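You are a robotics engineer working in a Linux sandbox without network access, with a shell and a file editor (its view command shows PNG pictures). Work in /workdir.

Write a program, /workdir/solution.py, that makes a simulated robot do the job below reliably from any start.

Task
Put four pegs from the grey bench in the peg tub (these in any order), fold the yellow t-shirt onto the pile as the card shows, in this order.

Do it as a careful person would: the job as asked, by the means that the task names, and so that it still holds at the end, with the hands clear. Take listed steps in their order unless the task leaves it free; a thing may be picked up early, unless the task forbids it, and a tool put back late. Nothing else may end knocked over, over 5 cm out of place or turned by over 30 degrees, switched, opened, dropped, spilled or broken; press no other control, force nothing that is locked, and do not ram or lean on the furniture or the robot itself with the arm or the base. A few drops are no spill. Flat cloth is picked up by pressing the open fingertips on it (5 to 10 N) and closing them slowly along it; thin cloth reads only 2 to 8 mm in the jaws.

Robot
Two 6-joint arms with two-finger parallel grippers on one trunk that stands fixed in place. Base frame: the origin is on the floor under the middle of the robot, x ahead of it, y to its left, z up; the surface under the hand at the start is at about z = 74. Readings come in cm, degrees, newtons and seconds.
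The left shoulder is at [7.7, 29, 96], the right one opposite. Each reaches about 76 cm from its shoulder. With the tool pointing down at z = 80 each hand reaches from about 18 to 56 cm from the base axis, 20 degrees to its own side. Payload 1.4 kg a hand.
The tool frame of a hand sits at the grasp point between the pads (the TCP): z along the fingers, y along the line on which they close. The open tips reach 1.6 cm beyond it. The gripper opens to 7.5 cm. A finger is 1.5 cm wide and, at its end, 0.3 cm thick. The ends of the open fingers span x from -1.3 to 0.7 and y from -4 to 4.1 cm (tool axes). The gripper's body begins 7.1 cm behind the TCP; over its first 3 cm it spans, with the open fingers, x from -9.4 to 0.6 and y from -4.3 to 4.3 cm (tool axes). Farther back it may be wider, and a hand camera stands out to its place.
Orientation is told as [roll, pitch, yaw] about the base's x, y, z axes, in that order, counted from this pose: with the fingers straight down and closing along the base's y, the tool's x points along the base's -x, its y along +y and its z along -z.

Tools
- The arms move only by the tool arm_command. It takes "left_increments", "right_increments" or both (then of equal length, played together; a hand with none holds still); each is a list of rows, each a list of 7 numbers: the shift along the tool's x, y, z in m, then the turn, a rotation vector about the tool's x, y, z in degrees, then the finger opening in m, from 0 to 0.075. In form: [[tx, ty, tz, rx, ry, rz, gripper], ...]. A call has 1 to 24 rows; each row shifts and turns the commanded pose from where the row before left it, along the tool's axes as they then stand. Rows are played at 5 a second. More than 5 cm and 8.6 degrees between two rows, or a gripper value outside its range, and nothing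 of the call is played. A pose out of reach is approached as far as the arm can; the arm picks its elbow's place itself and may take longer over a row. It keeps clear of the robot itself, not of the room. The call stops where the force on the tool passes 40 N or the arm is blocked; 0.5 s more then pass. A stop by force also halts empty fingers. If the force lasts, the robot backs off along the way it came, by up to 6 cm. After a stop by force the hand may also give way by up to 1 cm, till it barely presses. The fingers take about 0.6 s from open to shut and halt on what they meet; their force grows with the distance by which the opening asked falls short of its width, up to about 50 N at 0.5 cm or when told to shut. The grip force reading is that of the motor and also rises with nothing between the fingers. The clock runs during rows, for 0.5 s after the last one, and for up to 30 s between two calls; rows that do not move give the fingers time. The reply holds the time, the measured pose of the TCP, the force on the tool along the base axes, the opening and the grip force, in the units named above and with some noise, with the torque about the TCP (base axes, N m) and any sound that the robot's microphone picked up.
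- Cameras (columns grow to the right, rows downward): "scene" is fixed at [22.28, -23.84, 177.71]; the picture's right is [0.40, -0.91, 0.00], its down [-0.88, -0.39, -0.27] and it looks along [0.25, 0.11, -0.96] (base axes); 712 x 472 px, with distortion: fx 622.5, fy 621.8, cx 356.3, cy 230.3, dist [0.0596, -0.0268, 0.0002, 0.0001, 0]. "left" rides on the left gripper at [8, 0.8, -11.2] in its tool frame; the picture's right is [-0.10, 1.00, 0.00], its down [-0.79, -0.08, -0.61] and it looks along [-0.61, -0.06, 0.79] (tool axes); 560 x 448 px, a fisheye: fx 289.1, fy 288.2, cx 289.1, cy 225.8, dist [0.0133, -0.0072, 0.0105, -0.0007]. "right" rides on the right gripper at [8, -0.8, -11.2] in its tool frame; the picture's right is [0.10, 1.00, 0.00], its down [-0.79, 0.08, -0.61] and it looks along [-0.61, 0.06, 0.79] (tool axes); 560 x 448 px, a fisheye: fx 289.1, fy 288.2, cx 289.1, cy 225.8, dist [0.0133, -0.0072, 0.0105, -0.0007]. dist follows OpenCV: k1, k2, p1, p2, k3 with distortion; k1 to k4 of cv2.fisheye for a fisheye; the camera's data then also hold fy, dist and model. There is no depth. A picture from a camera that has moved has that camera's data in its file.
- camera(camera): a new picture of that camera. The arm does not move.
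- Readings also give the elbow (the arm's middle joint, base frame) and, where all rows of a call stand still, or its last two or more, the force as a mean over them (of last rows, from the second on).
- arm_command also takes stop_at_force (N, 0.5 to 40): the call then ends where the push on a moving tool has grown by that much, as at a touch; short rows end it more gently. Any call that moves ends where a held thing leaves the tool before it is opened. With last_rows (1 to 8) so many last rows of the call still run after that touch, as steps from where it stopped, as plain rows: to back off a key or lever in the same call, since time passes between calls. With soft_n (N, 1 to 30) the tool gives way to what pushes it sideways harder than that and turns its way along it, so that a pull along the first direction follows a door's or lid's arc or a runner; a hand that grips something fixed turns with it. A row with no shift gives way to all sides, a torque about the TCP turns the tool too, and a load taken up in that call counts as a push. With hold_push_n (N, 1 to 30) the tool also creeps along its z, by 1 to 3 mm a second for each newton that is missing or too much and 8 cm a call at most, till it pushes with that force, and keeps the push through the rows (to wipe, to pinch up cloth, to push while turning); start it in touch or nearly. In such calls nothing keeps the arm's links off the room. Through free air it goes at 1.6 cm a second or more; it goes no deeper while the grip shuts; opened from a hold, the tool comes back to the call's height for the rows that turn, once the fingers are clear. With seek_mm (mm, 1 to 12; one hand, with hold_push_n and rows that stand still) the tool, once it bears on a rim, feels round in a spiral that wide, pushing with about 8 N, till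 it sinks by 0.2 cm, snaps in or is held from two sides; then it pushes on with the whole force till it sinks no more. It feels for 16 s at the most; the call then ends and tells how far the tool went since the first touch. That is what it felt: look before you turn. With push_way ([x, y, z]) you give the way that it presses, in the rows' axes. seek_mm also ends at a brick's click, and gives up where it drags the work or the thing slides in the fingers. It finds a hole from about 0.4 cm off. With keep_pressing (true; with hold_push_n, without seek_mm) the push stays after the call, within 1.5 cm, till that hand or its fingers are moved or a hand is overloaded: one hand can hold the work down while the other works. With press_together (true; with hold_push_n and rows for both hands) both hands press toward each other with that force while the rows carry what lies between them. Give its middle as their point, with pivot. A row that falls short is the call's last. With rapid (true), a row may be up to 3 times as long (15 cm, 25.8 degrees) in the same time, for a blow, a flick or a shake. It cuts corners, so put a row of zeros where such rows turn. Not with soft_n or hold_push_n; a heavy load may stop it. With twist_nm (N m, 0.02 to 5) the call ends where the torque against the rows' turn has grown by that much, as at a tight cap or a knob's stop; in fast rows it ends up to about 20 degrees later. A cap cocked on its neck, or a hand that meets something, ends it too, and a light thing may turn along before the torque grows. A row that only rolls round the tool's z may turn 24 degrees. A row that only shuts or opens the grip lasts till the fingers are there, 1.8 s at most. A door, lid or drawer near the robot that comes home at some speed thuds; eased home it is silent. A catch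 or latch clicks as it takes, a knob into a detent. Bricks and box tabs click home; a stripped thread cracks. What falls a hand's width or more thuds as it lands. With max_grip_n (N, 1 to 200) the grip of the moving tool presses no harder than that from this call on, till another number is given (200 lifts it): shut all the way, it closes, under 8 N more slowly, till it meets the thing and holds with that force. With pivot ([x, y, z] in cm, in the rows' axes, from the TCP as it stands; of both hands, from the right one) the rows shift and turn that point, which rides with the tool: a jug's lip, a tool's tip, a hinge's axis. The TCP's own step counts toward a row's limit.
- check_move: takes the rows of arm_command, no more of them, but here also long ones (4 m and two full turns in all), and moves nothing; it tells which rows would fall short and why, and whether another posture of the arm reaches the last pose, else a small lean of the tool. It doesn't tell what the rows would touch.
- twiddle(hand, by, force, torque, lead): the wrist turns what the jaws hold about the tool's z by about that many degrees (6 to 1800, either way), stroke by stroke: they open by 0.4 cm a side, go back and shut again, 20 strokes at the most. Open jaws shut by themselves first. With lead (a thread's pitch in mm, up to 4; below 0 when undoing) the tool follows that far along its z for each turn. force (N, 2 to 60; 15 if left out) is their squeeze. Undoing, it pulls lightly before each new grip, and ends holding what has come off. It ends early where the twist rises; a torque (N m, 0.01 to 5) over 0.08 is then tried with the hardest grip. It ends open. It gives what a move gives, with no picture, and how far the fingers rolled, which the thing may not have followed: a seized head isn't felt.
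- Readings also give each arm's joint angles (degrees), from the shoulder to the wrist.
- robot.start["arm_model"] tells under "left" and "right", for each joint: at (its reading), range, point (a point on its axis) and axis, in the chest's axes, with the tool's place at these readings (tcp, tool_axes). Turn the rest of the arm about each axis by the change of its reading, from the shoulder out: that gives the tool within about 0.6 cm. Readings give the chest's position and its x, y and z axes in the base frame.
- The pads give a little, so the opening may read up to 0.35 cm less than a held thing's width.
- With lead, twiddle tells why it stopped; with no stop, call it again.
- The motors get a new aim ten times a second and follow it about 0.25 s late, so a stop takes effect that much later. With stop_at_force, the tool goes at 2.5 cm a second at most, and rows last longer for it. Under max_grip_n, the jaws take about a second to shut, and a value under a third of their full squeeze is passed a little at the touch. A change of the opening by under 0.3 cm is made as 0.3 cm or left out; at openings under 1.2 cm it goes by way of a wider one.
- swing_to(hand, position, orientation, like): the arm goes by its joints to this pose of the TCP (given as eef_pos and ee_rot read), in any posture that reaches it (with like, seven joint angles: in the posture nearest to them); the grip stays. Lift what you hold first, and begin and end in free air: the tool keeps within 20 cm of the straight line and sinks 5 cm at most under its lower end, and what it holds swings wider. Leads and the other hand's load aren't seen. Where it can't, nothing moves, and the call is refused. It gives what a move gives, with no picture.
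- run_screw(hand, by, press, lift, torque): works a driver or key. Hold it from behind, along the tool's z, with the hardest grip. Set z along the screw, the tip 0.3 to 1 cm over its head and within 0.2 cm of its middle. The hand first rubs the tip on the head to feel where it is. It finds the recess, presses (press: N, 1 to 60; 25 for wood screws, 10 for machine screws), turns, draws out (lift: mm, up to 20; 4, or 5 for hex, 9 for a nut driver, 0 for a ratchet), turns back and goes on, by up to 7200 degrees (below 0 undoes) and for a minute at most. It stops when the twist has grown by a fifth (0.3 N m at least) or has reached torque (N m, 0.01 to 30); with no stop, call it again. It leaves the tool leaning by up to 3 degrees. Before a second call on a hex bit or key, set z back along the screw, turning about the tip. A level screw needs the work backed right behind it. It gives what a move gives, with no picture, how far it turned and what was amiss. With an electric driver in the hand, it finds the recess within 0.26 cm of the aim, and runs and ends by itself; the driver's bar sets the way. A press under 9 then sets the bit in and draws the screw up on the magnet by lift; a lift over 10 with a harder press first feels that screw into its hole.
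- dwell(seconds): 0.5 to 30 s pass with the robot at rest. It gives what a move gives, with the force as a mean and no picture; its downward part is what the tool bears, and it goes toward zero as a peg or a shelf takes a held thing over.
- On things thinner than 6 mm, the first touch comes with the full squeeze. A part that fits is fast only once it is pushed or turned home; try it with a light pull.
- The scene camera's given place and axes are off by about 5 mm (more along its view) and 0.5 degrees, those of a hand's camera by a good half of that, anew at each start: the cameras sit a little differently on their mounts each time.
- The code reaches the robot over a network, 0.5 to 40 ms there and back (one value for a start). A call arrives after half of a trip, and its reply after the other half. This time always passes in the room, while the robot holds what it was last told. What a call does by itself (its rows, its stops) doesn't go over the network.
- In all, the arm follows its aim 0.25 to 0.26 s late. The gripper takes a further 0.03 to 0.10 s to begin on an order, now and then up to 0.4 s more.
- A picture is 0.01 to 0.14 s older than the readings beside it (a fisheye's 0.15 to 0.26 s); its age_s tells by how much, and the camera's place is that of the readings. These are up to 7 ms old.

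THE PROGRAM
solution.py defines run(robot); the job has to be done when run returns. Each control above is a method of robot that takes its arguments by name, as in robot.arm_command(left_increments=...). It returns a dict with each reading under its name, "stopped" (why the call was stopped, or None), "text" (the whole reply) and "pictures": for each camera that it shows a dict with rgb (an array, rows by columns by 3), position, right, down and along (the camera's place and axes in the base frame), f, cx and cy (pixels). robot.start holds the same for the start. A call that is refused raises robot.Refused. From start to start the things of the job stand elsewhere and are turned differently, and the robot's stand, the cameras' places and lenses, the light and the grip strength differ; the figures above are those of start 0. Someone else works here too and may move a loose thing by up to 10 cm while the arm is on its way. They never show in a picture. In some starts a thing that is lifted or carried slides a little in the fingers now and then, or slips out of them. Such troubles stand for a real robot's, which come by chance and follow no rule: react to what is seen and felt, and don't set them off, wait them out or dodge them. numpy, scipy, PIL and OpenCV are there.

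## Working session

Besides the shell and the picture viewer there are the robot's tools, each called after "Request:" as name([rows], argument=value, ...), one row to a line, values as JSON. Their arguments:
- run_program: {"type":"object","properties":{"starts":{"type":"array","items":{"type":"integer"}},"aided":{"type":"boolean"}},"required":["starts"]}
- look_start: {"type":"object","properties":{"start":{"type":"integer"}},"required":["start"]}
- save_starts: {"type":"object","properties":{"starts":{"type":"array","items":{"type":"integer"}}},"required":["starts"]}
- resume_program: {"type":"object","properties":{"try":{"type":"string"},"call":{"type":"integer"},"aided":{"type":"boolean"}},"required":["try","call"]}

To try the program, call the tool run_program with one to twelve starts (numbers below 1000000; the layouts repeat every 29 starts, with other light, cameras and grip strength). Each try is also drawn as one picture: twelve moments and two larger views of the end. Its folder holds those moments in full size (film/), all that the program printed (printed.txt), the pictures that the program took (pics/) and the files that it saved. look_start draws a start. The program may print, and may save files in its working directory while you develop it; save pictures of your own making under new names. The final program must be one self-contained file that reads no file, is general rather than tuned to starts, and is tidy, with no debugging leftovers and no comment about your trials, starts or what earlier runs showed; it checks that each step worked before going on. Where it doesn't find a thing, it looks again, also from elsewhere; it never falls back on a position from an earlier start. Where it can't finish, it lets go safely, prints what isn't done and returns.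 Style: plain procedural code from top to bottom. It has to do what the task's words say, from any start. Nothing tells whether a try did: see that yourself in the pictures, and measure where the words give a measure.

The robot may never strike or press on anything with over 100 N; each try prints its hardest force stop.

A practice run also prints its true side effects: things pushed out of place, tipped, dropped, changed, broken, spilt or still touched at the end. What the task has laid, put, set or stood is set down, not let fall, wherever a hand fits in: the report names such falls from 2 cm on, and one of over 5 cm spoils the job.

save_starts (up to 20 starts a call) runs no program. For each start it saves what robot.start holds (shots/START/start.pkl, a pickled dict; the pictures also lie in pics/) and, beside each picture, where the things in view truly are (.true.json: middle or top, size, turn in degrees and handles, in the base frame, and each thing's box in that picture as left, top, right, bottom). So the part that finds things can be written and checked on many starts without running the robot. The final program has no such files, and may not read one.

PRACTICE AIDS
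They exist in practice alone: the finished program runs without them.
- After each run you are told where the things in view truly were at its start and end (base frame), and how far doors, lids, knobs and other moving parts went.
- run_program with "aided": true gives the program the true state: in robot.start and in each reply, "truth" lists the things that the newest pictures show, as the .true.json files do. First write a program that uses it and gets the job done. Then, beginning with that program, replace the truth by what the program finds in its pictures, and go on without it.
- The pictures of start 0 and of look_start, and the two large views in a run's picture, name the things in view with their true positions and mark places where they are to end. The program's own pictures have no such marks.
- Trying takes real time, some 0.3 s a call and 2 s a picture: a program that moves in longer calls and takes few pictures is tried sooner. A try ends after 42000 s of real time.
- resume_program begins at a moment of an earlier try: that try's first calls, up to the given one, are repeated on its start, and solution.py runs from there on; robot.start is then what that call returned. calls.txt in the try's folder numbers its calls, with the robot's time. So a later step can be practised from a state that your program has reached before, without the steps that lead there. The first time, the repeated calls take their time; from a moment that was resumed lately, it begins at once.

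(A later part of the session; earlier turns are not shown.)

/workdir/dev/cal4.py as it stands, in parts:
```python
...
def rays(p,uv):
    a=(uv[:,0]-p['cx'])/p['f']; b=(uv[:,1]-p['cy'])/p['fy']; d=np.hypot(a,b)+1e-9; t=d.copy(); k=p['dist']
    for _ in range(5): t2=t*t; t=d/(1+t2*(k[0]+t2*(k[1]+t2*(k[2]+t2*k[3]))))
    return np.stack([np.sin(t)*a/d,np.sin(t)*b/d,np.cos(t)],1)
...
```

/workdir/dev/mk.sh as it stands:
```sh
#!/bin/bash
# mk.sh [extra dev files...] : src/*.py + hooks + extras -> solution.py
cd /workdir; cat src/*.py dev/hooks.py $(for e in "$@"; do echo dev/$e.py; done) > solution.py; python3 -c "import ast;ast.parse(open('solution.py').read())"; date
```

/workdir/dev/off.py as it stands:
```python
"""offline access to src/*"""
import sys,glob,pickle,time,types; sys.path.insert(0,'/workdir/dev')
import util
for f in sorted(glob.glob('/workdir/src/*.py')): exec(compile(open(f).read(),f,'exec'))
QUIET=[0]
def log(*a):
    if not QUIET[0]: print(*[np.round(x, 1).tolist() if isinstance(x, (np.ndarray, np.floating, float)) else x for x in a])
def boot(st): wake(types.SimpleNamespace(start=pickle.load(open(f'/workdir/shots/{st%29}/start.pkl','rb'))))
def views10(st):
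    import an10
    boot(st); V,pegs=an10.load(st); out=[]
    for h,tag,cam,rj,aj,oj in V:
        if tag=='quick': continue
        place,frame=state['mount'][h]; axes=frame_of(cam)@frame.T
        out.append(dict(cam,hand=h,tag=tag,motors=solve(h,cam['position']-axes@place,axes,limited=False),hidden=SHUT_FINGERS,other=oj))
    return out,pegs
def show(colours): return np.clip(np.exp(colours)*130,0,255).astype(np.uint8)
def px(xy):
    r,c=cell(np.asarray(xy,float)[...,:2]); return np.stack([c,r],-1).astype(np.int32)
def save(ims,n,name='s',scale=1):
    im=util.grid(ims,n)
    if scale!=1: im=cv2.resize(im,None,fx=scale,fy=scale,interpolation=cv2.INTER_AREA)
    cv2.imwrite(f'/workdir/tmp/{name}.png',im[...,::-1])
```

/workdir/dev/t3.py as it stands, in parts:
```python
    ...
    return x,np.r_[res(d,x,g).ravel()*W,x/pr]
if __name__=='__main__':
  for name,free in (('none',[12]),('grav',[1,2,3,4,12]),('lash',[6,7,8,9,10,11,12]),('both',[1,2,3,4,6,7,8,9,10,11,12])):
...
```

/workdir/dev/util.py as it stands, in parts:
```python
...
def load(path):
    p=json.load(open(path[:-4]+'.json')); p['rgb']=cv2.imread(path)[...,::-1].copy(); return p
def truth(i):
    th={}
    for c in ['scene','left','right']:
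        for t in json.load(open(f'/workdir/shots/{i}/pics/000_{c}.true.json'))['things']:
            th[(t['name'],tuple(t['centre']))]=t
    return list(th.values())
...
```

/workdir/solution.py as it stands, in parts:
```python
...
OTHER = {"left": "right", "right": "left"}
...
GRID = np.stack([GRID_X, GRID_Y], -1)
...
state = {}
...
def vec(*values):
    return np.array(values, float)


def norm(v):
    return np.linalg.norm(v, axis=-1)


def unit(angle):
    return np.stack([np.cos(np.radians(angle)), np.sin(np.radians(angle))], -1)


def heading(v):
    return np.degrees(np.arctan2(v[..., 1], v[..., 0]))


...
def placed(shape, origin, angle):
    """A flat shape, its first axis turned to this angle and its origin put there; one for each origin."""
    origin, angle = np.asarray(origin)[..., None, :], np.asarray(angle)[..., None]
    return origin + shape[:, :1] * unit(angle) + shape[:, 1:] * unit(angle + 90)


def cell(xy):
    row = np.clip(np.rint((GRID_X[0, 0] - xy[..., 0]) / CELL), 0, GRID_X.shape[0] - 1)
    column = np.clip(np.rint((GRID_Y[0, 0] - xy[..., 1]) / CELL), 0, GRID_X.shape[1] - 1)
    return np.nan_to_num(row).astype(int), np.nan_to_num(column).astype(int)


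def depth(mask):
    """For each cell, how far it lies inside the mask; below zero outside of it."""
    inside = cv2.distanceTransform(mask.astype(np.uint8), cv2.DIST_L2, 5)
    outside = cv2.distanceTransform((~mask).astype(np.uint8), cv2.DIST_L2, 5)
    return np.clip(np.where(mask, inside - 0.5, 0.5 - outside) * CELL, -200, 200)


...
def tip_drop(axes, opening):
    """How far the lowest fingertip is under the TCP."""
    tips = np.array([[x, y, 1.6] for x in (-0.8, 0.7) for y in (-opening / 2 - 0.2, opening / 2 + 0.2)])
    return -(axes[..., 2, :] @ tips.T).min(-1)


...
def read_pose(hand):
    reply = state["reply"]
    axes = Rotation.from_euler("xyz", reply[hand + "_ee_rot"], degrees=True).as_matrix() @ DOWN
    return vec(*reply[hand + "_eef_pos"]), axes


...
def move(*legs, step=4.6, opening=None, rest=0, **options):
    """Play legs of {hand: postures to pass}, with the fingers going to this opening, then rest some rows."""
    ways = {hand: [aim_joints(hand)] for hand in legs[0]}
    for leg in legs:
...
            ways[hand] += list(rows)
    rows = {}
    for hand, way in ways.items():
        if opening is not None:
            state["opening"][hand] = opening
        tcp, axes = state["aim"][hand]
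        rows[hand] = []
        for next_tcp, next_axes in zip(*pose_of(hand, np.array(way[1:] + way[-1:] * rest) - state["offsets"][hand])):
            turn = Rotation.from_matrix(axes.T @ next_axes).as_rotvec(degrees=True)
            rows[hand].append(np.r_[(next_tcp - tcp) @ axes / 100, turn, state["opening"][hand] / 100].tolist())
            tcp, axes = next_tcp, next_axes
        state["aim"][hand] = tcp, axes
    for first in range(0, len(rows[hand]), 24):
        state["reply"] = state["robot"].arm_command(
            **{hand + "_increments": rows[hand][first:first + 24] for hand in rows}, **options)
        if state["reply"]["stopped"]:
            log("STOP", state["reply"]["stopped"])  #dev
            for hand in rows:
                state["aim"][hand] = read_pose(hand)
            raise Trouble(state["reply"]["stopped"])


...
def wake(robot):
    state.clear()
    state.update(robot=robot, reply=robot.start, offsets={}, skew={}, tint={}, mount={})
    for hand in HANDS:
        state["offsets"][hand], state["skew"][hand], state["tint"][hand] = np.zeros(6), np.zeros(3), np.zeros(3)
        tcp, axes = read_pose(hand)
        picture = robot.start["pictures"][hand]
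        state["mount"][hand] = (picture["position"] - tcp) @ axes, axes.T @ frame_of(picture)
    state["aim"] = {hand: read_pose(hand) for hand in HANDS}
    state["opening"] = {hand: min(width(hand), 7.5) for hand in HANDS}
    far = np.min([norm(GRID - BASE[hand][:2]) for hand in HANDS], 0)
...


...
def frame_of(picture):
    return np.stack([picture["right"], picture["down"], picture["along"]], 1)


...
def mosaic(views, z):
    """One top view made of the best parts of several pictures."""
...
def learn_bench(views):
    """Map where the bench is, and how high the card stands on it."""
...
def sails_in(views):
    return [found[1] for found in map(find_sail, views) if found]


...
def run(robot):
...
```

```bash
cd /workdir; cat > dev/fake.py <<'E'
"""Dry run of solution.py against a kinematic stand-in with a painted bench, to catch coding errors."""
import sys,os,pickle,importlib.util,numpy as np,cv2
sys.path.insert(0,'/workdir/dev')
import util
from scipy.spatial.transform import Rotation as Rot
spec=importlib.util.spec_from_file_location('sol','/workdir/solution.py'); S=importlib.util.module_from_spec(spec); spec.loader.exec_module(S)
D=np.diag([-1.,1,-1]); G=S.GRID
HALF=[(0,15.5),(27,15.5),(26,19),(34,24),(41,15.5),(44,5),(42,0)]; TEE=np.array(HALF+[(a,-b) for a,b in HALF[-2::-1]],float)
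def poly(im,P,col):
    r,c=S.cell(P); cv2.fillPoly(im,[np.stack([c,r],1)],col)
def rect(a,b): return np.array([[a,b],[a,-b],[-a,-b],[-a,b]])/2
class Fake:
    class Refused(Exception): pass
    def __init__(s,i):
        s.start=pickle.load(open(f'/workdir/shots/{i}/start.pkl','rb')); T=util.truth(i); s.start['truth']=T; s.r=dict(s.start); s.t=0
        s.P={h:[np.array(s.r[h+'_eef_pos']),Rot.from_euler('xyz',s.r[h+'_ee_rot'],degrees=True).as_matrix()@D] for h in S.HANDS}
        s.mount={h:((s.start['pictures'][h]['position']-p)@R,R.T@S.frame_of(s.start['pictures'][h])) for h,(p,R) in s.P.items()}
        s.bench,s.card,s.pile,c=pickle.load(open(f'/workdir/tmp/map{i}.pkl','rb'))
        s.pegs=[[np.array(t['centre'][:2]),t['yaw']] for t in T if t['name']=='peg']; s.tub=np.array([t for t in T if t['name']=='peg tub'][0]['centre'][:2])
        s.shirt=S.placed(np.array([[10,2],[4,10],[-8,8],[-10,-5],[2,-11.]]),c,0); s.held={}; s.n=0; s.print=None
        p=s.start['pictures']['left']; u,v=np.meshgrid(np.arange(560),np.arange(448)); s.rays={}
        for h in S.HANDS:
            p=s.start['pictures'][h]; a=(u-p['cx'])/p['f']; b=(v-p['cy'])/p['fy']; d=np.hypot(a,b)+1e-9; t=d.copy()
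            for _ in range(4): t=d/np.polyval([*p['dist'][::-1],1],t*t)
            s.rays[h]=np.stack([np.sin(t)*a/d,np.sin(t)*b/d,np.cos(t)],-1)
    def reply(s):
        for h,(p,R) in s.P.items():
            q=p.copy(); q[2]=max(q[2],(77.5 if S.norm(p[:2]-s.pile[0])<10 else 74)+S.tip_drop(R,3.5))
            if len(s.held)==2:
                d=p-s.P[S.OTHER[h]][0]; q-=d/S.norm(d)*max(0,S.norm(d)-s.span)*0.4
            s.r[h+'_eef_pos']=list(map(float,q.round(2))); s.r[h+'_ee_rot']=list(map(float,Rot.from_matrix(R@D).as_euler('xyz',degrees=True)))
        s.r['time']=round(s.t,1); return dict(s.r)
    def arm_command(s,**k):
        let=[]
        for h in S.HANDS:
            rows=k.get(h+'_increments')
            if rows is None: continue
            assert 1<=len(rows)<=24; m=3 if k.get('rapid') else 1
            for r in rows:
                assert np.linalg.norm(r[:3])<=0.05*m and np.linalg.norm(r[3:6])<=8.6*m and 0<=r[6]<=0.075,r
                p,R=s.P[h]; s.P[h]=[p+R@np.array(r[:3])*100,R@Rot.from_rotvec(r[3:6],degrees=True).as_matrix()]
            p=s.P[h][0]; n=len(rows)
            if r[6]==0 and h not in s.held and p[2]<78.5 and s.r[h+'_width']>0:
                near=[k for k,g in enumerate(s.pegs) if S.norm(g[0]-p[:2])<3]
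                if near: s.pegs.pop(near[0]); s.held[h]=('peg',1.6)
                elif S.norm(s.tub-p[:2])<7: s.held[h]=('tub',.3,s.tub-p[:2])
                else: s.held[h]=('cloth',.3); s.span=25 if s.n>=3 else 44
            if r[6]>0 and h in s.held:
                what=s.held.pop(h)
                if what[0]=='tub': s.tub=p[:2]+what[2]
                if what[0]=='cloth': let.append(p[:2])
            s.r[h+'_width']=s.held[h][1] if h in s.held else r[6]*100
            if len(rows)>5: s.way=s.P[h][0][:2]-s.last if hasattr(s,'last') else np.array([1.,0]); s.last=s.P[h][0][:2]
        if let and s.n<9:
            s.n+=1; m=np.mean(let,0); a=S.heading(-s.way); s.print=None
            if len(let)==2: a=S.heading(let[0]-let[1])+90; a+=180*(S.unit(a)@s.way>0)
            s.shirt=S.placed({1:np.array([[-2,0],[20,6],[46,0],[20,-6.]]),2:np.array([[-2,23],[30,5],[-2,-23.]]),3:np.array([[-2,23],[4,15.5],[34,15.5],[34,-15.5],[4,-15.5],[-2,-23.]])}.get(s.n,TEE-(1.5,0)),m,a)
            if s.n==3 and int(sys.argv[1])%2: s.print=S.placed(rect(3,10)+(11,0),m,a)
            if s.n>3 and abs(S.unit(a)[0])<.5: s.shirt=S.placed(rect(22,31)+(9.5,0),m,a)
        s.t+=n*0.2+0.5; return s.reply()
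    def camera(s,camera):
        h=camera; p,R=s.P[h]; pos=p+R@s.mount[h][0]; F=R@s.mount[h][1]; w=s.rays[h]@F.T; out=None
        for z in (74,75,76.2,77.5):
            im=np.zeros(G.shape[:2]+(3,),np.uint8)
            if z==74:
                im[:]=(130,105,90); im[s.bench]=125; im[s.card>0]=215; poly(im,s.shirt,(190,150,50))
                if s.print is not None: poly(im,s.print,(70,90,150))
            if z==75:
                for c,a in s.pegs: poly(im,S.placed(rect(7.4,1.6),c,a),(190,155,120))
            if z==76.2: im[S.norm(G-s.tub)<5.6]=(160,35,30)
            if z==77.5: poly(im,S.placed(rect(22,18),*s.pile[:2]),(60,115,90)); poly(im,S.placed(rect(6,6)-(4,0),*s.pile[:2]),(200,200,200))
            P=pos+w*((z-pos[2])/np.minimum(w[...,2],-1e-3))[...,None]
            v=cv2.remap(im,((75-P[...,1])*4).astype(np.float32),((100-P[...,0])*4).astype(np.float32),cv2.INTER_NEAREST)
            out=v if out is None else np.where(v.any(-1)[...,None],v,out)
        return {'pictures':{h:dict(s.start['pictures'][h],rgb=out,position=pos,right=F[:,0],down=F[:,1],along=F[:,2])},'truth':s.start['truth']}
    def dwell(s,seconds): s.t+=seconds; return s.reply()
if __name__=='__main__':
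    i=sys.argv[1]; os.makedirs(f'/workdir/tmp/f{i}',exist_ok=True); os.chdir(f'/workdir/tmp/f{i}'); open('log.txt','w')
    f=Fake(int(i)); S.run(f); print(i,round(f.t))
E
cat > dev/t11.py <<'E'
from off import *
QUIET[0]=1; ims=[]
for st in (0,1,2,3,4,5,9,12,16,21,27,28):
    V,pegs=views10(st); state['offsets'],state['skew'],state['tint']=pickle.load(open(f'tmp/cal{st}.pkl','rb')); S=[v for v in V if v['tag']=='survey']
    learn_bench(S); T=util.truth(st); g=[t for t in T if 'green' in t['name']]; sails=sails_in(V)
    pile=(vec(*g[0]['centre'][:2]),g[0]['yaw']+90) if g else (np.median(sails,0)+(4,-1),-15)
    c=vec(*[t for t in T if 'yellow' in t['name']][0]['centre'][:2]); print(st,len(sails),end='; ')
    pickle.dump((state['bench']|(norm(GRID-pile[0])<18)|(norm(GRID-c)<11),state['card'],pile,c),open(f'tmp/map{st}.pkl','wb'))
    c,q=mosaic(S,74); im=show(c)*(q>0.02)[...,None].astype(np.uint8); im[abs(depth(state['bench']))<.4]=(0,255,255); im[(state['card']>0)&(state['card']%8<2)]=(255,0,255); ims.append(im[:420])
save(ims,4,scale=.45)
E
python3 dev/t11.py; dev/mk.sh x2 s1; (timeout 500 python3 dev/fake.py 0 & timeout 500 python3 dev/fake.py 9; wait); cut -c1-170 tmp/f0/log.txt | grep -v "span\|press\|took\|shut" | tail -40; cut -c1-170 tmp/f9/log.txt | grep -v "span\|press\|took\|shut"| tail -25
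```

```text
0 3; 1 2; 2 2; 3 3; 4 0; 5 3; 9 2; 12 5; 16 0; 21 2; 27 1; 28 3; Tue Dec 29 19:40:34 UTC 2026
9 268
0 839
259:398/34 hem 2.5999999046325684
259:398/34 by hem False 169.6
259:398/34 turn hem [45.0,-1.8] 75.0 [-11.6,3.1,0.0] 7.1
283:438/37 seen 6 area 685 0.2 80.5
291:455/37 trouble the hands cannot take the cloth that way
308:488/38 seen 7 area 564 0.2 80.5
308:488/38 hem 0
309:491/38 lay one right [49.1,-4.5] [46.5,11.8] -90.0 -0.6
332:540/41 seen 8 area 691 0.2 80.5
332:540/41 hem 3.0999999046325684
332:540/41 by hem False 90.0
341:561/41 trouble the hands cannot take the cloth that way
356:591/42 seen 9 area 735 0.2 80.5
356:591/42 hem 1.600000023841858
356:591/42 by hem False 59.9
365:610/42 trouble the hands cannot take the cloth that way
385:649/43 seen 10 area 732 0.2 80.5
385:649/43 hem 1.7000000476837158
385:649/43 by hem False 59.9
393:665/44 trouble the hands cannot take the cloth that way
413:704/45 seen 11 area 732 0.2 80.5
413:704/45 hem 1.7000000476837158
413:704/45 by hem False 60.3
421:719/45 trouble the hands cannot take the cloth that way
441:758/47 seen 12 area 733 0.2 80.5
441:758/47 hem 1.7000000476837158
441:758/47 by hem False 60.3
449:774/47 trouble the hands cannot take the cloth that way
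469:813/49 seen 13 area 733 0.2 80.5
469:813/49 hem 1.7000000476837158
469:813/49 by hem False 59.9
477:828/49 trouble the hands cannot take the cloth that way
483:839/49 Traceback (most recent call last):
  File "/workdir/solution.py", line 1364, in run
    spread_shirt()
    ~~~~~~~~~~~~^^
  File "/workdir/solution.py", line 1309, in spread_shirt
    raise Trouble("the shirt could not be spread")
sol.Trouble: the shirt could not be spread

199:253/28 hem 0
199:253/28 trouble that corner is out of reach
203:256/29 seen 8 area 240 0.2 80.5
203:256/29 hem 0
203:256/29 trouble that corner is out of reach
207:259/29 seen 9 area 240 0.2 80.5
207:259/29 hem 0
207:259/29 trouble that corner is out of reach
211:262/30 seen 10 area 240 0.2 80.5
211:262/30 hem 0
211:262/30 trouble that corner is out of reach
215:265/30 seen 11 area 240 0.2 80.5
215:265/30 hem 0
215:265/30 trouble that corner is out of reach
219:268/31 seen 12 area 240 0.2 80.5
219:268/31 hem 0
219:268/31 trouble that corner is out of reach
219:268/31 Traceback (most recent call last):
  File "/workdir/solution.py", line 1364, in run
    spread_shirt()
    ~~~~~~~~~~~~^^
  File "/workdir/solution.py", line 1309, in spread_shirt
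    raise Trouble("the shirt could not be spread")
sol.Trouble: the shirt could not be spread
```

View /workdir/tmp/s.png

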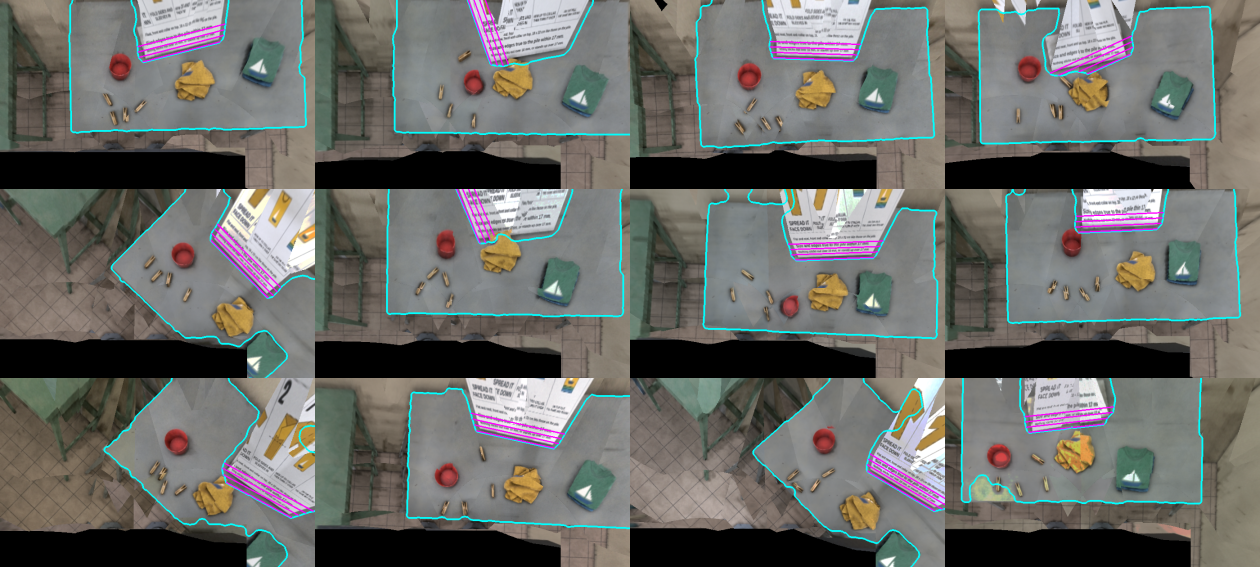

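```bash
cd /workdir; wc -l src/* dev/*.py; cat src/a_core.py
```

```text
   384 src/a_core.py
   236 src/b_sight.py
   115 src/c_bench.py
   162 src/d_pegs.py
   414 src/e_cloth.py
    20 dev/an10.py
    16 dev/an10b.py
    35 dev/cal1.py
    43 dev/cal2.py
    32 dev/cal3.py
    62 dev/cal4.py
    11 dev/e1.py
    13 dev/e2.py
    59 dev/e3.py
    27 dev/e4.py
    79 dev/fake.py
    37 dev/hooks.py
    16 dev/lay.py
   115 dev/lib.py
   123 dev/lib2.py
    23 dev/off.py
     1 dev/s0.py
     1 dev/s1.py
    16 dev/sheet.py
     7 dev/sheet2.py
    13 dev/t1.py
    20 dev/t10.py
    10 dev/t11.py
    20 dev/t2.py
    34 dev/t3.py
    34 dev/t4.py
    13 dev/t5.py
    14 dev/t6.py
    16 dev/t7.py
    18 dev/t8.py
    14 dev/t9.py
    12 dev/tk.py
    31 dev/util.py
    10 dev/v1.py
    40 dev/x1.py
    22 dev/x2.py
  2368 total
"""Put four pegs in the tub, then fold the yellow t-shirt onto the pile as the card shows.

Lengths are in cm and angles in degrees, in the base frame. Arm postures are six joint angles.
"""
import itertools

import cv2
import numpy as np
from scipy import ndimage, optimize
from scipy.spatial.transform import Rotation

HANDS = ("left", "right")
OTHER = {"left": "right", "right": "left"}
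BASE = {"left": np.array([6.0, 30.0, 96.0]), "right": np.array([6.0, -30.0, 96.0])}
JOINT_LOW = np.array([-140.0, -80.0, 18.0, -85.0, 8.0, -113.0])
JOINT_HIGH = np.array([140.0, 112.0, 170.0, 85.0, 172.0, 113.0])
TUCKED = np.array([0.0, 92.0, 76.0, 90.0, 0.0])
UP = np.array([0.0, 0.0, 1.0])
DOWN = np.diag([-1.0, 1.0, -1.0])
BENCH = 74.0
PEG_SEEN = BENCH + 1.0
TUB_HEIGHT = 4.5
TUB_RADIUS = 5.6
PILE_SEEN = BENCH + 3.5
CARD_SLOPE = 2.7
PEGS = 4
PEG_OPENING = 3.6
LENGTH, BREADTH = 44.0, 31.0
PINCH = 3.5
PRESS = 0.65
HEM_SPAN = 24.0

# What the hand hides in the picture of its own camera.
SHUT_FINGERS = np.array([[284, 184], [306, 184], [372, 285], [384, 322], [425, 332], [425, 448], [150, 448],
                         [150, 332], [200, 322], [214, 285]])
OPEN_FINGERS = np.array([[205, 170], [390, 165], [505, 305], [480, 448], [110, 448], [95, 315]])

# Top views of the bench are images on this grid: rows run toward the robot, columns to its right.
CELL = 0.25
GRID_X, GRID_Y = np.meshgrid(np.arange(100, -25, -CELL), np.arange(75, -100, -CELL), indexing="ij")
GRID = np.stack([GRID_X, GRID_Y], -1)

# Balls that cover the hand (tool frame), and the radii of those and of the balls along the arm.
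HAND_BALLS = np.array([[-1.5, 2.5, -3], [-1.5, -2.5, -3], [-7.5, 2.5, -9], [-7.5, -2.5, -9], [-1.5, 2.5, -9],
                       [-1.5, -2.5, -9], [8.3, 0, -11.6], [3.5, 0, -12], [-4.45, 0, -13]])
BALL_RADII = np.array([2.0] * 8 + [4.5] * 9)
ON_ROBOT = 3

state = {}


class Trouble(Exception):
    """A step could not be planned or did not work."""


# ---------------------------------------------------------------- geometry

def vec(*values):
    return np.array(values, float)


def norm(v):
    return np.linalg.norm(v, axis=-1)


def unit(angle):
    return np.stack([np.cos(np.radians(angle)), np.sin(np.radians(angle))], -1)


def heading(v):
    return np.degrees(np.arctan2(v[..., 1], v[..., 0]))


def wrap(angle, period=360):
    return (angle + period / 2) % period - period / 2


def at(xy, z):
    """Points with these ground positions and heights."""
    xy, z = np.broadcast_arrays(np.asarray(xy, float), np.asarray(z, float)[..., None])
    return np.concatenate([xy, z[..., :1]], -1)


def turned(rotvec):
    rotvec = np.asarray(rotvec, float)
    return Rotation.from_rotvec(rotvec.reshape(-1, 3), degrees=True).as_matrix().reshape(rotvec.shape + (3,))


def placed(shape, origin, angle):
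    """A flat shape, its first axis turned to this angle and its origin put there; one for each origin."""
    origin, angle = np.asarray(origin)[..., None, :], np.asarray(angle)[..., None]
    return origin + shape[:, :1] * unit(angle) + shape[:, 1:] * unit(angle + 90)


def cell(xy):
    row = np.clip(np.rint((GRID_X[0, 0] - xy[..., 0]) / CELL), 0, GRID_X.shape[0] - 1)
    column = np.clip(np.rint((GRID_Y[0, 0] - xy[..., 1]) / CELL), 0, GRID_X.shape[1] - 1)
    return np.nan_to_num(row).astype(int), np.nan_to_num(column).astype(int)


def depth(mask):
    """For each cell, how far it lies inside the mask; below zero outside of it."""
    inside = cv2.distanceTransform(mask.astype(np.uint8), cv2.DIST_L2, 5)
    outside = cv2.distanceTransform((~mask).astype(np.uint8), cv2.DIST_L2, 5)
    return np.clip(np.where(mask, inside - 0.5, 0.5 - outside) * CELL, -200, 200)


def opened(mask, radius):
    return depth(depth(mask) > radius) > -radius


def closed(mask, radius):
    return depth(depth(mask) > -radius) > radius


def patches(mask, least):
    """The connected parts of a mask with at least this area, the largest first."""
    count, labels, stats, _ = cv2.connectedComponentsWithStats(mask.astype(np.uint8))
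    order = sorted(range(1, count), key=lambda k: -stats[k, 4])
    return [labels == k for k in order if stats[k, 4] * CELL ** 2 >= least]


# ---------------------------------------------------------------- the arms

def tool(yaw, tilt=0.0, toward=None):
    """Tool axes: fingers down, turned by yaw, then tilted so that they point toward that heading."""
    yaw, tilt, toward = np.broadcast_arrays(yaw, tilt, yaw if toward is None else toward)
    return turned(at(unit(toward - 90.0), 0) * tilt[..., None]) @ turned(UP * yaw[..., None]) @ DOWN


def bearing(hand, xy):
    return heading(np.asarray(xy)[..., :2] - BASE[hand][:2])


def chain(hand, joints):
    """TCP, tool axes and the places of shoulder, elbow, wrist and last joint."""
    base, shoulder, elbow, pitch, swing, roll = np.moveaxis(np.radians(joints), -1, 0)[..., None]
    out = np.concatenate([np.cos(base), np.sin(base), 0 * base], -1)
    side = np.cross(UP, out)
    upper, fore, link = (out * np.sin(t) + UP * np.cos(t)
                         for t in (shoulder, shoulder + elbow - 0.2402, shoulder + elbow + pitch))
    places = [BASE[hand] + 2 * out]
    for length, way in ((26.4, upper), (25.22, fore), (7.41, link)):
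        places.append(places[-1] + length * way)
    z = link * np.sin(swing) + side * np.cos(swing)
    x = np.cross(side, link)
    x = x * np.cos(roll) + np.cross(z, x) * np.sin(roll)
    return places[-1] + 16.6 * z + 4.45 * x, np.stack([x, np.cross(z, x), z], -1), places


def pose_of(hand, joints):
    return chain(hand, joints)[:2]


def solve(hand, tcp, axes, limited=True):
    """The joints that give this pose; NaN where there are none."""
    x, z = axes[..., 0], axes[..., 2]
    last = tcp - 16.6 * z - 4.45 * x - BASE[hand]
    base = heading(last)
    out, side = at(unit(base), 0), at(unit(base + 90), 0)
    pitch = np.arctan2((z * out).sum(-1), z[..., 2]) % (2 * np.pi)
    far = (last * out).sum(-1) - 2 - 7.41 * np.sin(pitch)
    high = last[..., 2] - 7.41 * np.cos(pitch)
    bend = np.arccos(np.clip((far ** 2 + high ** 2 - 26.4 ** 2 - 25.22 ** 2) / (2 * 26.4 * 25.22), -1, 1))
    shoulder = np.arctan2(far, high) - np.arctan2(25.22 * np.sin(bend), 26.4 + 25.22 * np.cos(bend))
    unrolled = np.cross(side, out * np.sin(pitch)[..., None] + UP * np.cos(pitch)[..., None])
    roll = np.arctan2((x * np.cross(z, unrolled)).sum(-1), (x * unrolled).sum(-1))
    swing = np.arccos(np.clip((z * side).sum(-1), -1, 1))
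    joints = np.degrees(np.stack([np.radians(base), shoulder, bend + 0.2402, pitch - shoulder - bend - 0.2402,
                                  swing, roll], -1))
    if limited:
        motors = joints - state["offsets"][hand]
        joints[((motors < JOINT_LOW) | (motors > JOINT_HIGH) | (bend < 0.2)[..., None]).any(-1)] = np.nan
    return joints


def balls(hand, joints):
    """Middles of the balls that cover a hand and its arm."""
    tcp, axes, (shoulder, elbow, wrist, last) = chain(hand, joints)
    arm = [last, wrist] + [wrist + (elbow - wrist) * k for k in (0.33, 0.67, 1)]
    arm += [elbow + (shoulder - elbow) * k for k in (0.33, 0.67, 1)]
    return np.concatenate([tcp[..., None, :] + HAND_BALLS @ np.swapaxes(axes, -1, -2), np.stack(arm, -2)], -2)


def on_plate(points, margin=0):
    """Whether these places are over the robot's own top plate."""
    return (points[..., 0] < 16.5 + margin) & (abs(points[..., 1]) < 52 + margin)


def set_heights(heights):
    """Keep a map of how high things stand, widened for each size of ball."""
    heights = np.where(on_plate(GRID), np.maximum(heights, 92), heights)
    state["heights"] = {}
    for radius in set(BALL_RADII):
        disc = cv2.getStructuringElement(cv2.MORPH_ELLIPSE, (2 * int(radius / CELL) + 1,) * 2)
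        state["heights"][radius] = cv2.dilate(heights.astype(np.float32), disc)


def headroom(hand, joints):
    """How far the hand and arm, but for the fingertips, stay above everything; below zero if out of reach."""
    middles = balls(hand, joints)
    room = [middles[..., k, 2] - radius - state["heights"][radius][cell(middles[..., k, :])]
            for k, radius in enumerate(BALL_RADII[:-ON_ROBOT])]
    return np.nan_to_num(np.min(room, 0), nan=-99)


def leeway(hand, joints):
    """How far the whole hand and arm stay off everything, the other arm included."""
    tcp = pose_of(hand, joints)[0]
    tips = tcp[..., 2] - 2.6 - state["heights"][4.5][cell(tcp)]
    apart = gap({hand: joints, OTHER[hand]: aim_joints(OTHER[hand])}) - 1
    return np.nan_to_num(np.min([headroom(hand, joints), tips, apart], 0), nan=-99)


def gap(joints):
    """How far the two arms stay apart."""
    left, right = (balls(hand, joints[hand]) for hand in HANDS)
    apart = norm(left[..., :, None, :] - right[..., None, :, :]) - BALL_RADII - BALL_RADII[:, None]
    return np.nan_to_num(apart.min((-1, -2)), nan=-99)


def postures(hand, tcp, yaw):
    """For each point, joints that put the TCP there, as upright and as near to this yaw as they can; else NaN."""
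    tilts = np.r_[np.arange(0, 50, 3.0), np.arange(50, 111, 6.0), -8, -16, -24, 10, 20, 30, 40, 50]
    inward = np.arange(len(tilts)) >= len(tilts) - 5
    facing = bearing(hand, tcp)[..., None]
    roll = np.clip(wrap(np.asarray(yaw)[..., None] - facing), -105, 105)
    joints = solve(hand, tcp[..., None, :], tool(facing + roll, tilts, np.where(inward, 180, facing)))
    cost = np.where(headroom(hand, joints) > 0.3, abs(tilts), np.inf)
    best = np.take_along_axis(joints, cost.argmin(-1)[..., None, None], -2)[..., 0, :]
    return np.where(np.isfinite(cost.min(-1))[..., None], best, np.nan)


def tip_drop(axes, opening):
    """How far the lowest fingertip is under the TCP."""
    tips = np.array([[x, y, 1.6] for x in (-0.8, 0.7) for y in (-opening / 2 - 0.2, opening / 2 + 0.2)])
    return -(axes[..., 2, :] @ tips.T).min(-1)


def choices(*options):
    """Every combination of these options, as one flat array for each."""
    return [grid.ravel().astype(float) for grid in np.meshgrid(*options)]


def read_pose(hand):
    reply = state["reply"]
    axes = Rotation.from_euler("xyz", reply[hand + "_ee_rot"], degrees=True).as_matrix() @ DOWN
    return vec(*reply[hand + "_eef_pos"]), axes


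def read_joints(hand):
    """Where the joints truly are."""
    return solve(hand, *read_pose(hand), limited=False) + state["offsets"][hand]


def aim_joints(hand):
    """Where the joints were last told to be."""
    return solve(hand, *state["aim"][hand], limited=False) + state["offsets"][hand]


def aim_point(hand):
    return pose_of(hand, aim_joints(hand))[0]


def width(hand):
    return state["reply"][hand + "_width"]


# ---------------------------------------------------------------- moving

def between(ways, shares):
    """Postures at these places along a list of postures, counted in steps of the list."""
    return np.stack([np.interp(shares, np.arange(len(ways)), joint) for joint in np.transpose(ways)], -1)


def paced(ways, step):
    """Rows of postures for each hand that follow its way at an even speed, the hands in step."""
    count = len(next(iter(ways.values()))) - 1
    shares = np.linspace(0, count, 30 * count + 1)
    effort = np.full(len(shares) - 1, 1e-6)
    for hand, way in ways.items():
        tcp, axes = pose_of(hand, between(way, shares))
        turn = Rotation.from_matrix(np.swapaxes(axes[:-1], 1, 2) @ axes[1:]).magnitude()
        effort = np.max([effort, norm(np.diff(tcp, axis=0)) / step, np.degrees(turn) / 7.9], 0)
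    total = np.concatenate([[0], np.cumsum(effort)])
    shares = np.interp(np.linspace(0, total[-1], int(np.ceil(total[-1])) + 1)[1:], total, shares)
    return {hand: between(way, shares) for hand, way in ways.items()}


def move(*legs, step=4.6, opening=None, rest=0, **options):
    """Play legs of {hand: postures to pass}, with the fingers going to this opening, then rest some rows."""
    ways = {hand: [aim_joints(hand)] for hand in legs[0]}
    for leg in legs:
        for hand, rows in paced({h: [ways[h][-1], *leg[h]] for h in leg}, step).items():
            ways[hand] += list(rows)
    rows = {}
    for hand, way in ways.items():
        if opening is not None:
            state["opening"][hand] = opening
        tcp, axes = state["aim"][hand]
        rows[hand] = []
        for next_tcp, next_axes in zip(*pose_of(hand, np.array(way[1:] + way[-1:] * rest) - state["offsets"][hand])):
            turn = Rotation.from_matrix(axes.T @ next_axes).as_rotvec(degrees=True)
            rows[hand].append(np.r_[(next_tcp - tcp) @ axes / 100, turn, state["opening"][hand] / 100].tolist())
            tcp, axes = next_tcp, next_axes
        state["aim"][hand] = tcp, axes
    for first in range(0, len(rows[hand]), 24):
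        state["reply"] = state["robot"].arm_command(
            **{hand + "_increments": rows[hand][first:first + 24] for hand in rows}, **options)
        if state["reply"]["stopped"]:
            log("STOP", state["reply"]["stopped"])  #dev
            for hand in rows:
                state["aim"][hand] = read_pose(hand)
            raise Trouble(state["reply"]["stopped"])


def grip(hands, opening, rest=0, **options):
    move({hand: [aim_joints(hand)] for hand in hands}, opening=opening, rest=rest, **options)


def raised(hand, joints, rise):
    """The posture that much straight above this one, tilted further where it must be."""
    tcp, axes = pose_of(hand, joints)
    tilts = turned(at(unit(bearing(hand, tcp) - 90), 0) * np.arange(0, 60, 2.0)[:, None])
    options = solve(hand, tcp + UP * rise, tilts @ axes)
    options = options[~np.isnan(options[:, 0])]
    return options[0] if len(options) else None


def travel(hand, goal, opening=None, rest=0):
    """Take one hand to a posture by a way that is clear of the room and of the other arm."""
    start = aim_joints(hand)
    ends = [pose_of(hand, joints)[0] for joints in (start, goal)]
    tucked = [np.r_[joints[0], TUCKED] for joints in (start, goal)]
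    best = -np.inf, None
    for height, detour in itertools.product((0, 83, 88, 95), ([], tucked)):
        lifts = [raised(hand, joints, max(0, height - tcp[2])) for joints, tcp in zip((start, goal), ends)]
        if any(lift is None for lift in lifts):
            continue
        room = leeway(hand, between([lifts[0], *detour, lifts[1]], np.linspace(0, len(detour) + 1, 60))).min()
        if room > best[0] + 0.3:
            best = room, [lifts[0]], detour + [lifts[1]], [goal]
        if best[0] > 1.5:
            break
    if best[0] < -0.5:
        raise Trouble(f"the {hand} hand has no clear way")
    legs, last = [], start
    for leg in best[1:]:
        if abs(leg[-1] - last).max() > 0.01 or len(leg) > 1:
            legs.append({hand: leg})
        last = leg[-1]
    move(*(legs or [{hand: [goal]}]), opening=opening, rest=rest)


def rise(hands, height, opening=None):
    """Lift these hands straight up, as far as they can go."""
    goals = {}
    for hand in hands:
        lifts = (raised(hand, aim_joints(hand), height * share) for share in (1, 0.6, 0.3))
        goals[hand] = [next((lift for lift in lifts if lift is not None), aim_joints(hand))]
    move(goals, opening=opening)


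def park(hand):
    """Take a hand out of the way, to its own side."""
    goal = np.r_[60 if hand == "left" else -75, TUCKED]
    if abs(goal - aim_joints(hand)).max() > 8:
        travel(hand, goal)


def wake(robot):
    state.clear()
    state.update(robot=robot, reply=robot.start, offsets={}, skew={}, tint={}, mount={})
    for hand in HANDS:
        state["offsets"][hand], state["skew"][hand], state["tint"][hand] = np.zeros(6), np.zeros(3), np.zeros(3)
        tcp, axes = read_pose(hand)
        picture = robot.start["pictures"][hand]
        state["mount"][hand] = (picture["position"] - tcp) @ axes, axes.T @ frame_of(picture)
    state["aim"] = {hand: read_pose(hand) for hand in HANDS}
    state["opening"] = {hand: min(width(hand), 7.5) for hand in HANDS}
    far = np.min([norm(GRID - BASE[hand][:2]) for hand in HANDS], 0)
    set_heights(np.clip(BENCH + CARD_SLOPE * np.maximum(far - 54, GRID_X - 58), BENCH + 7, BENCH + 27))
```

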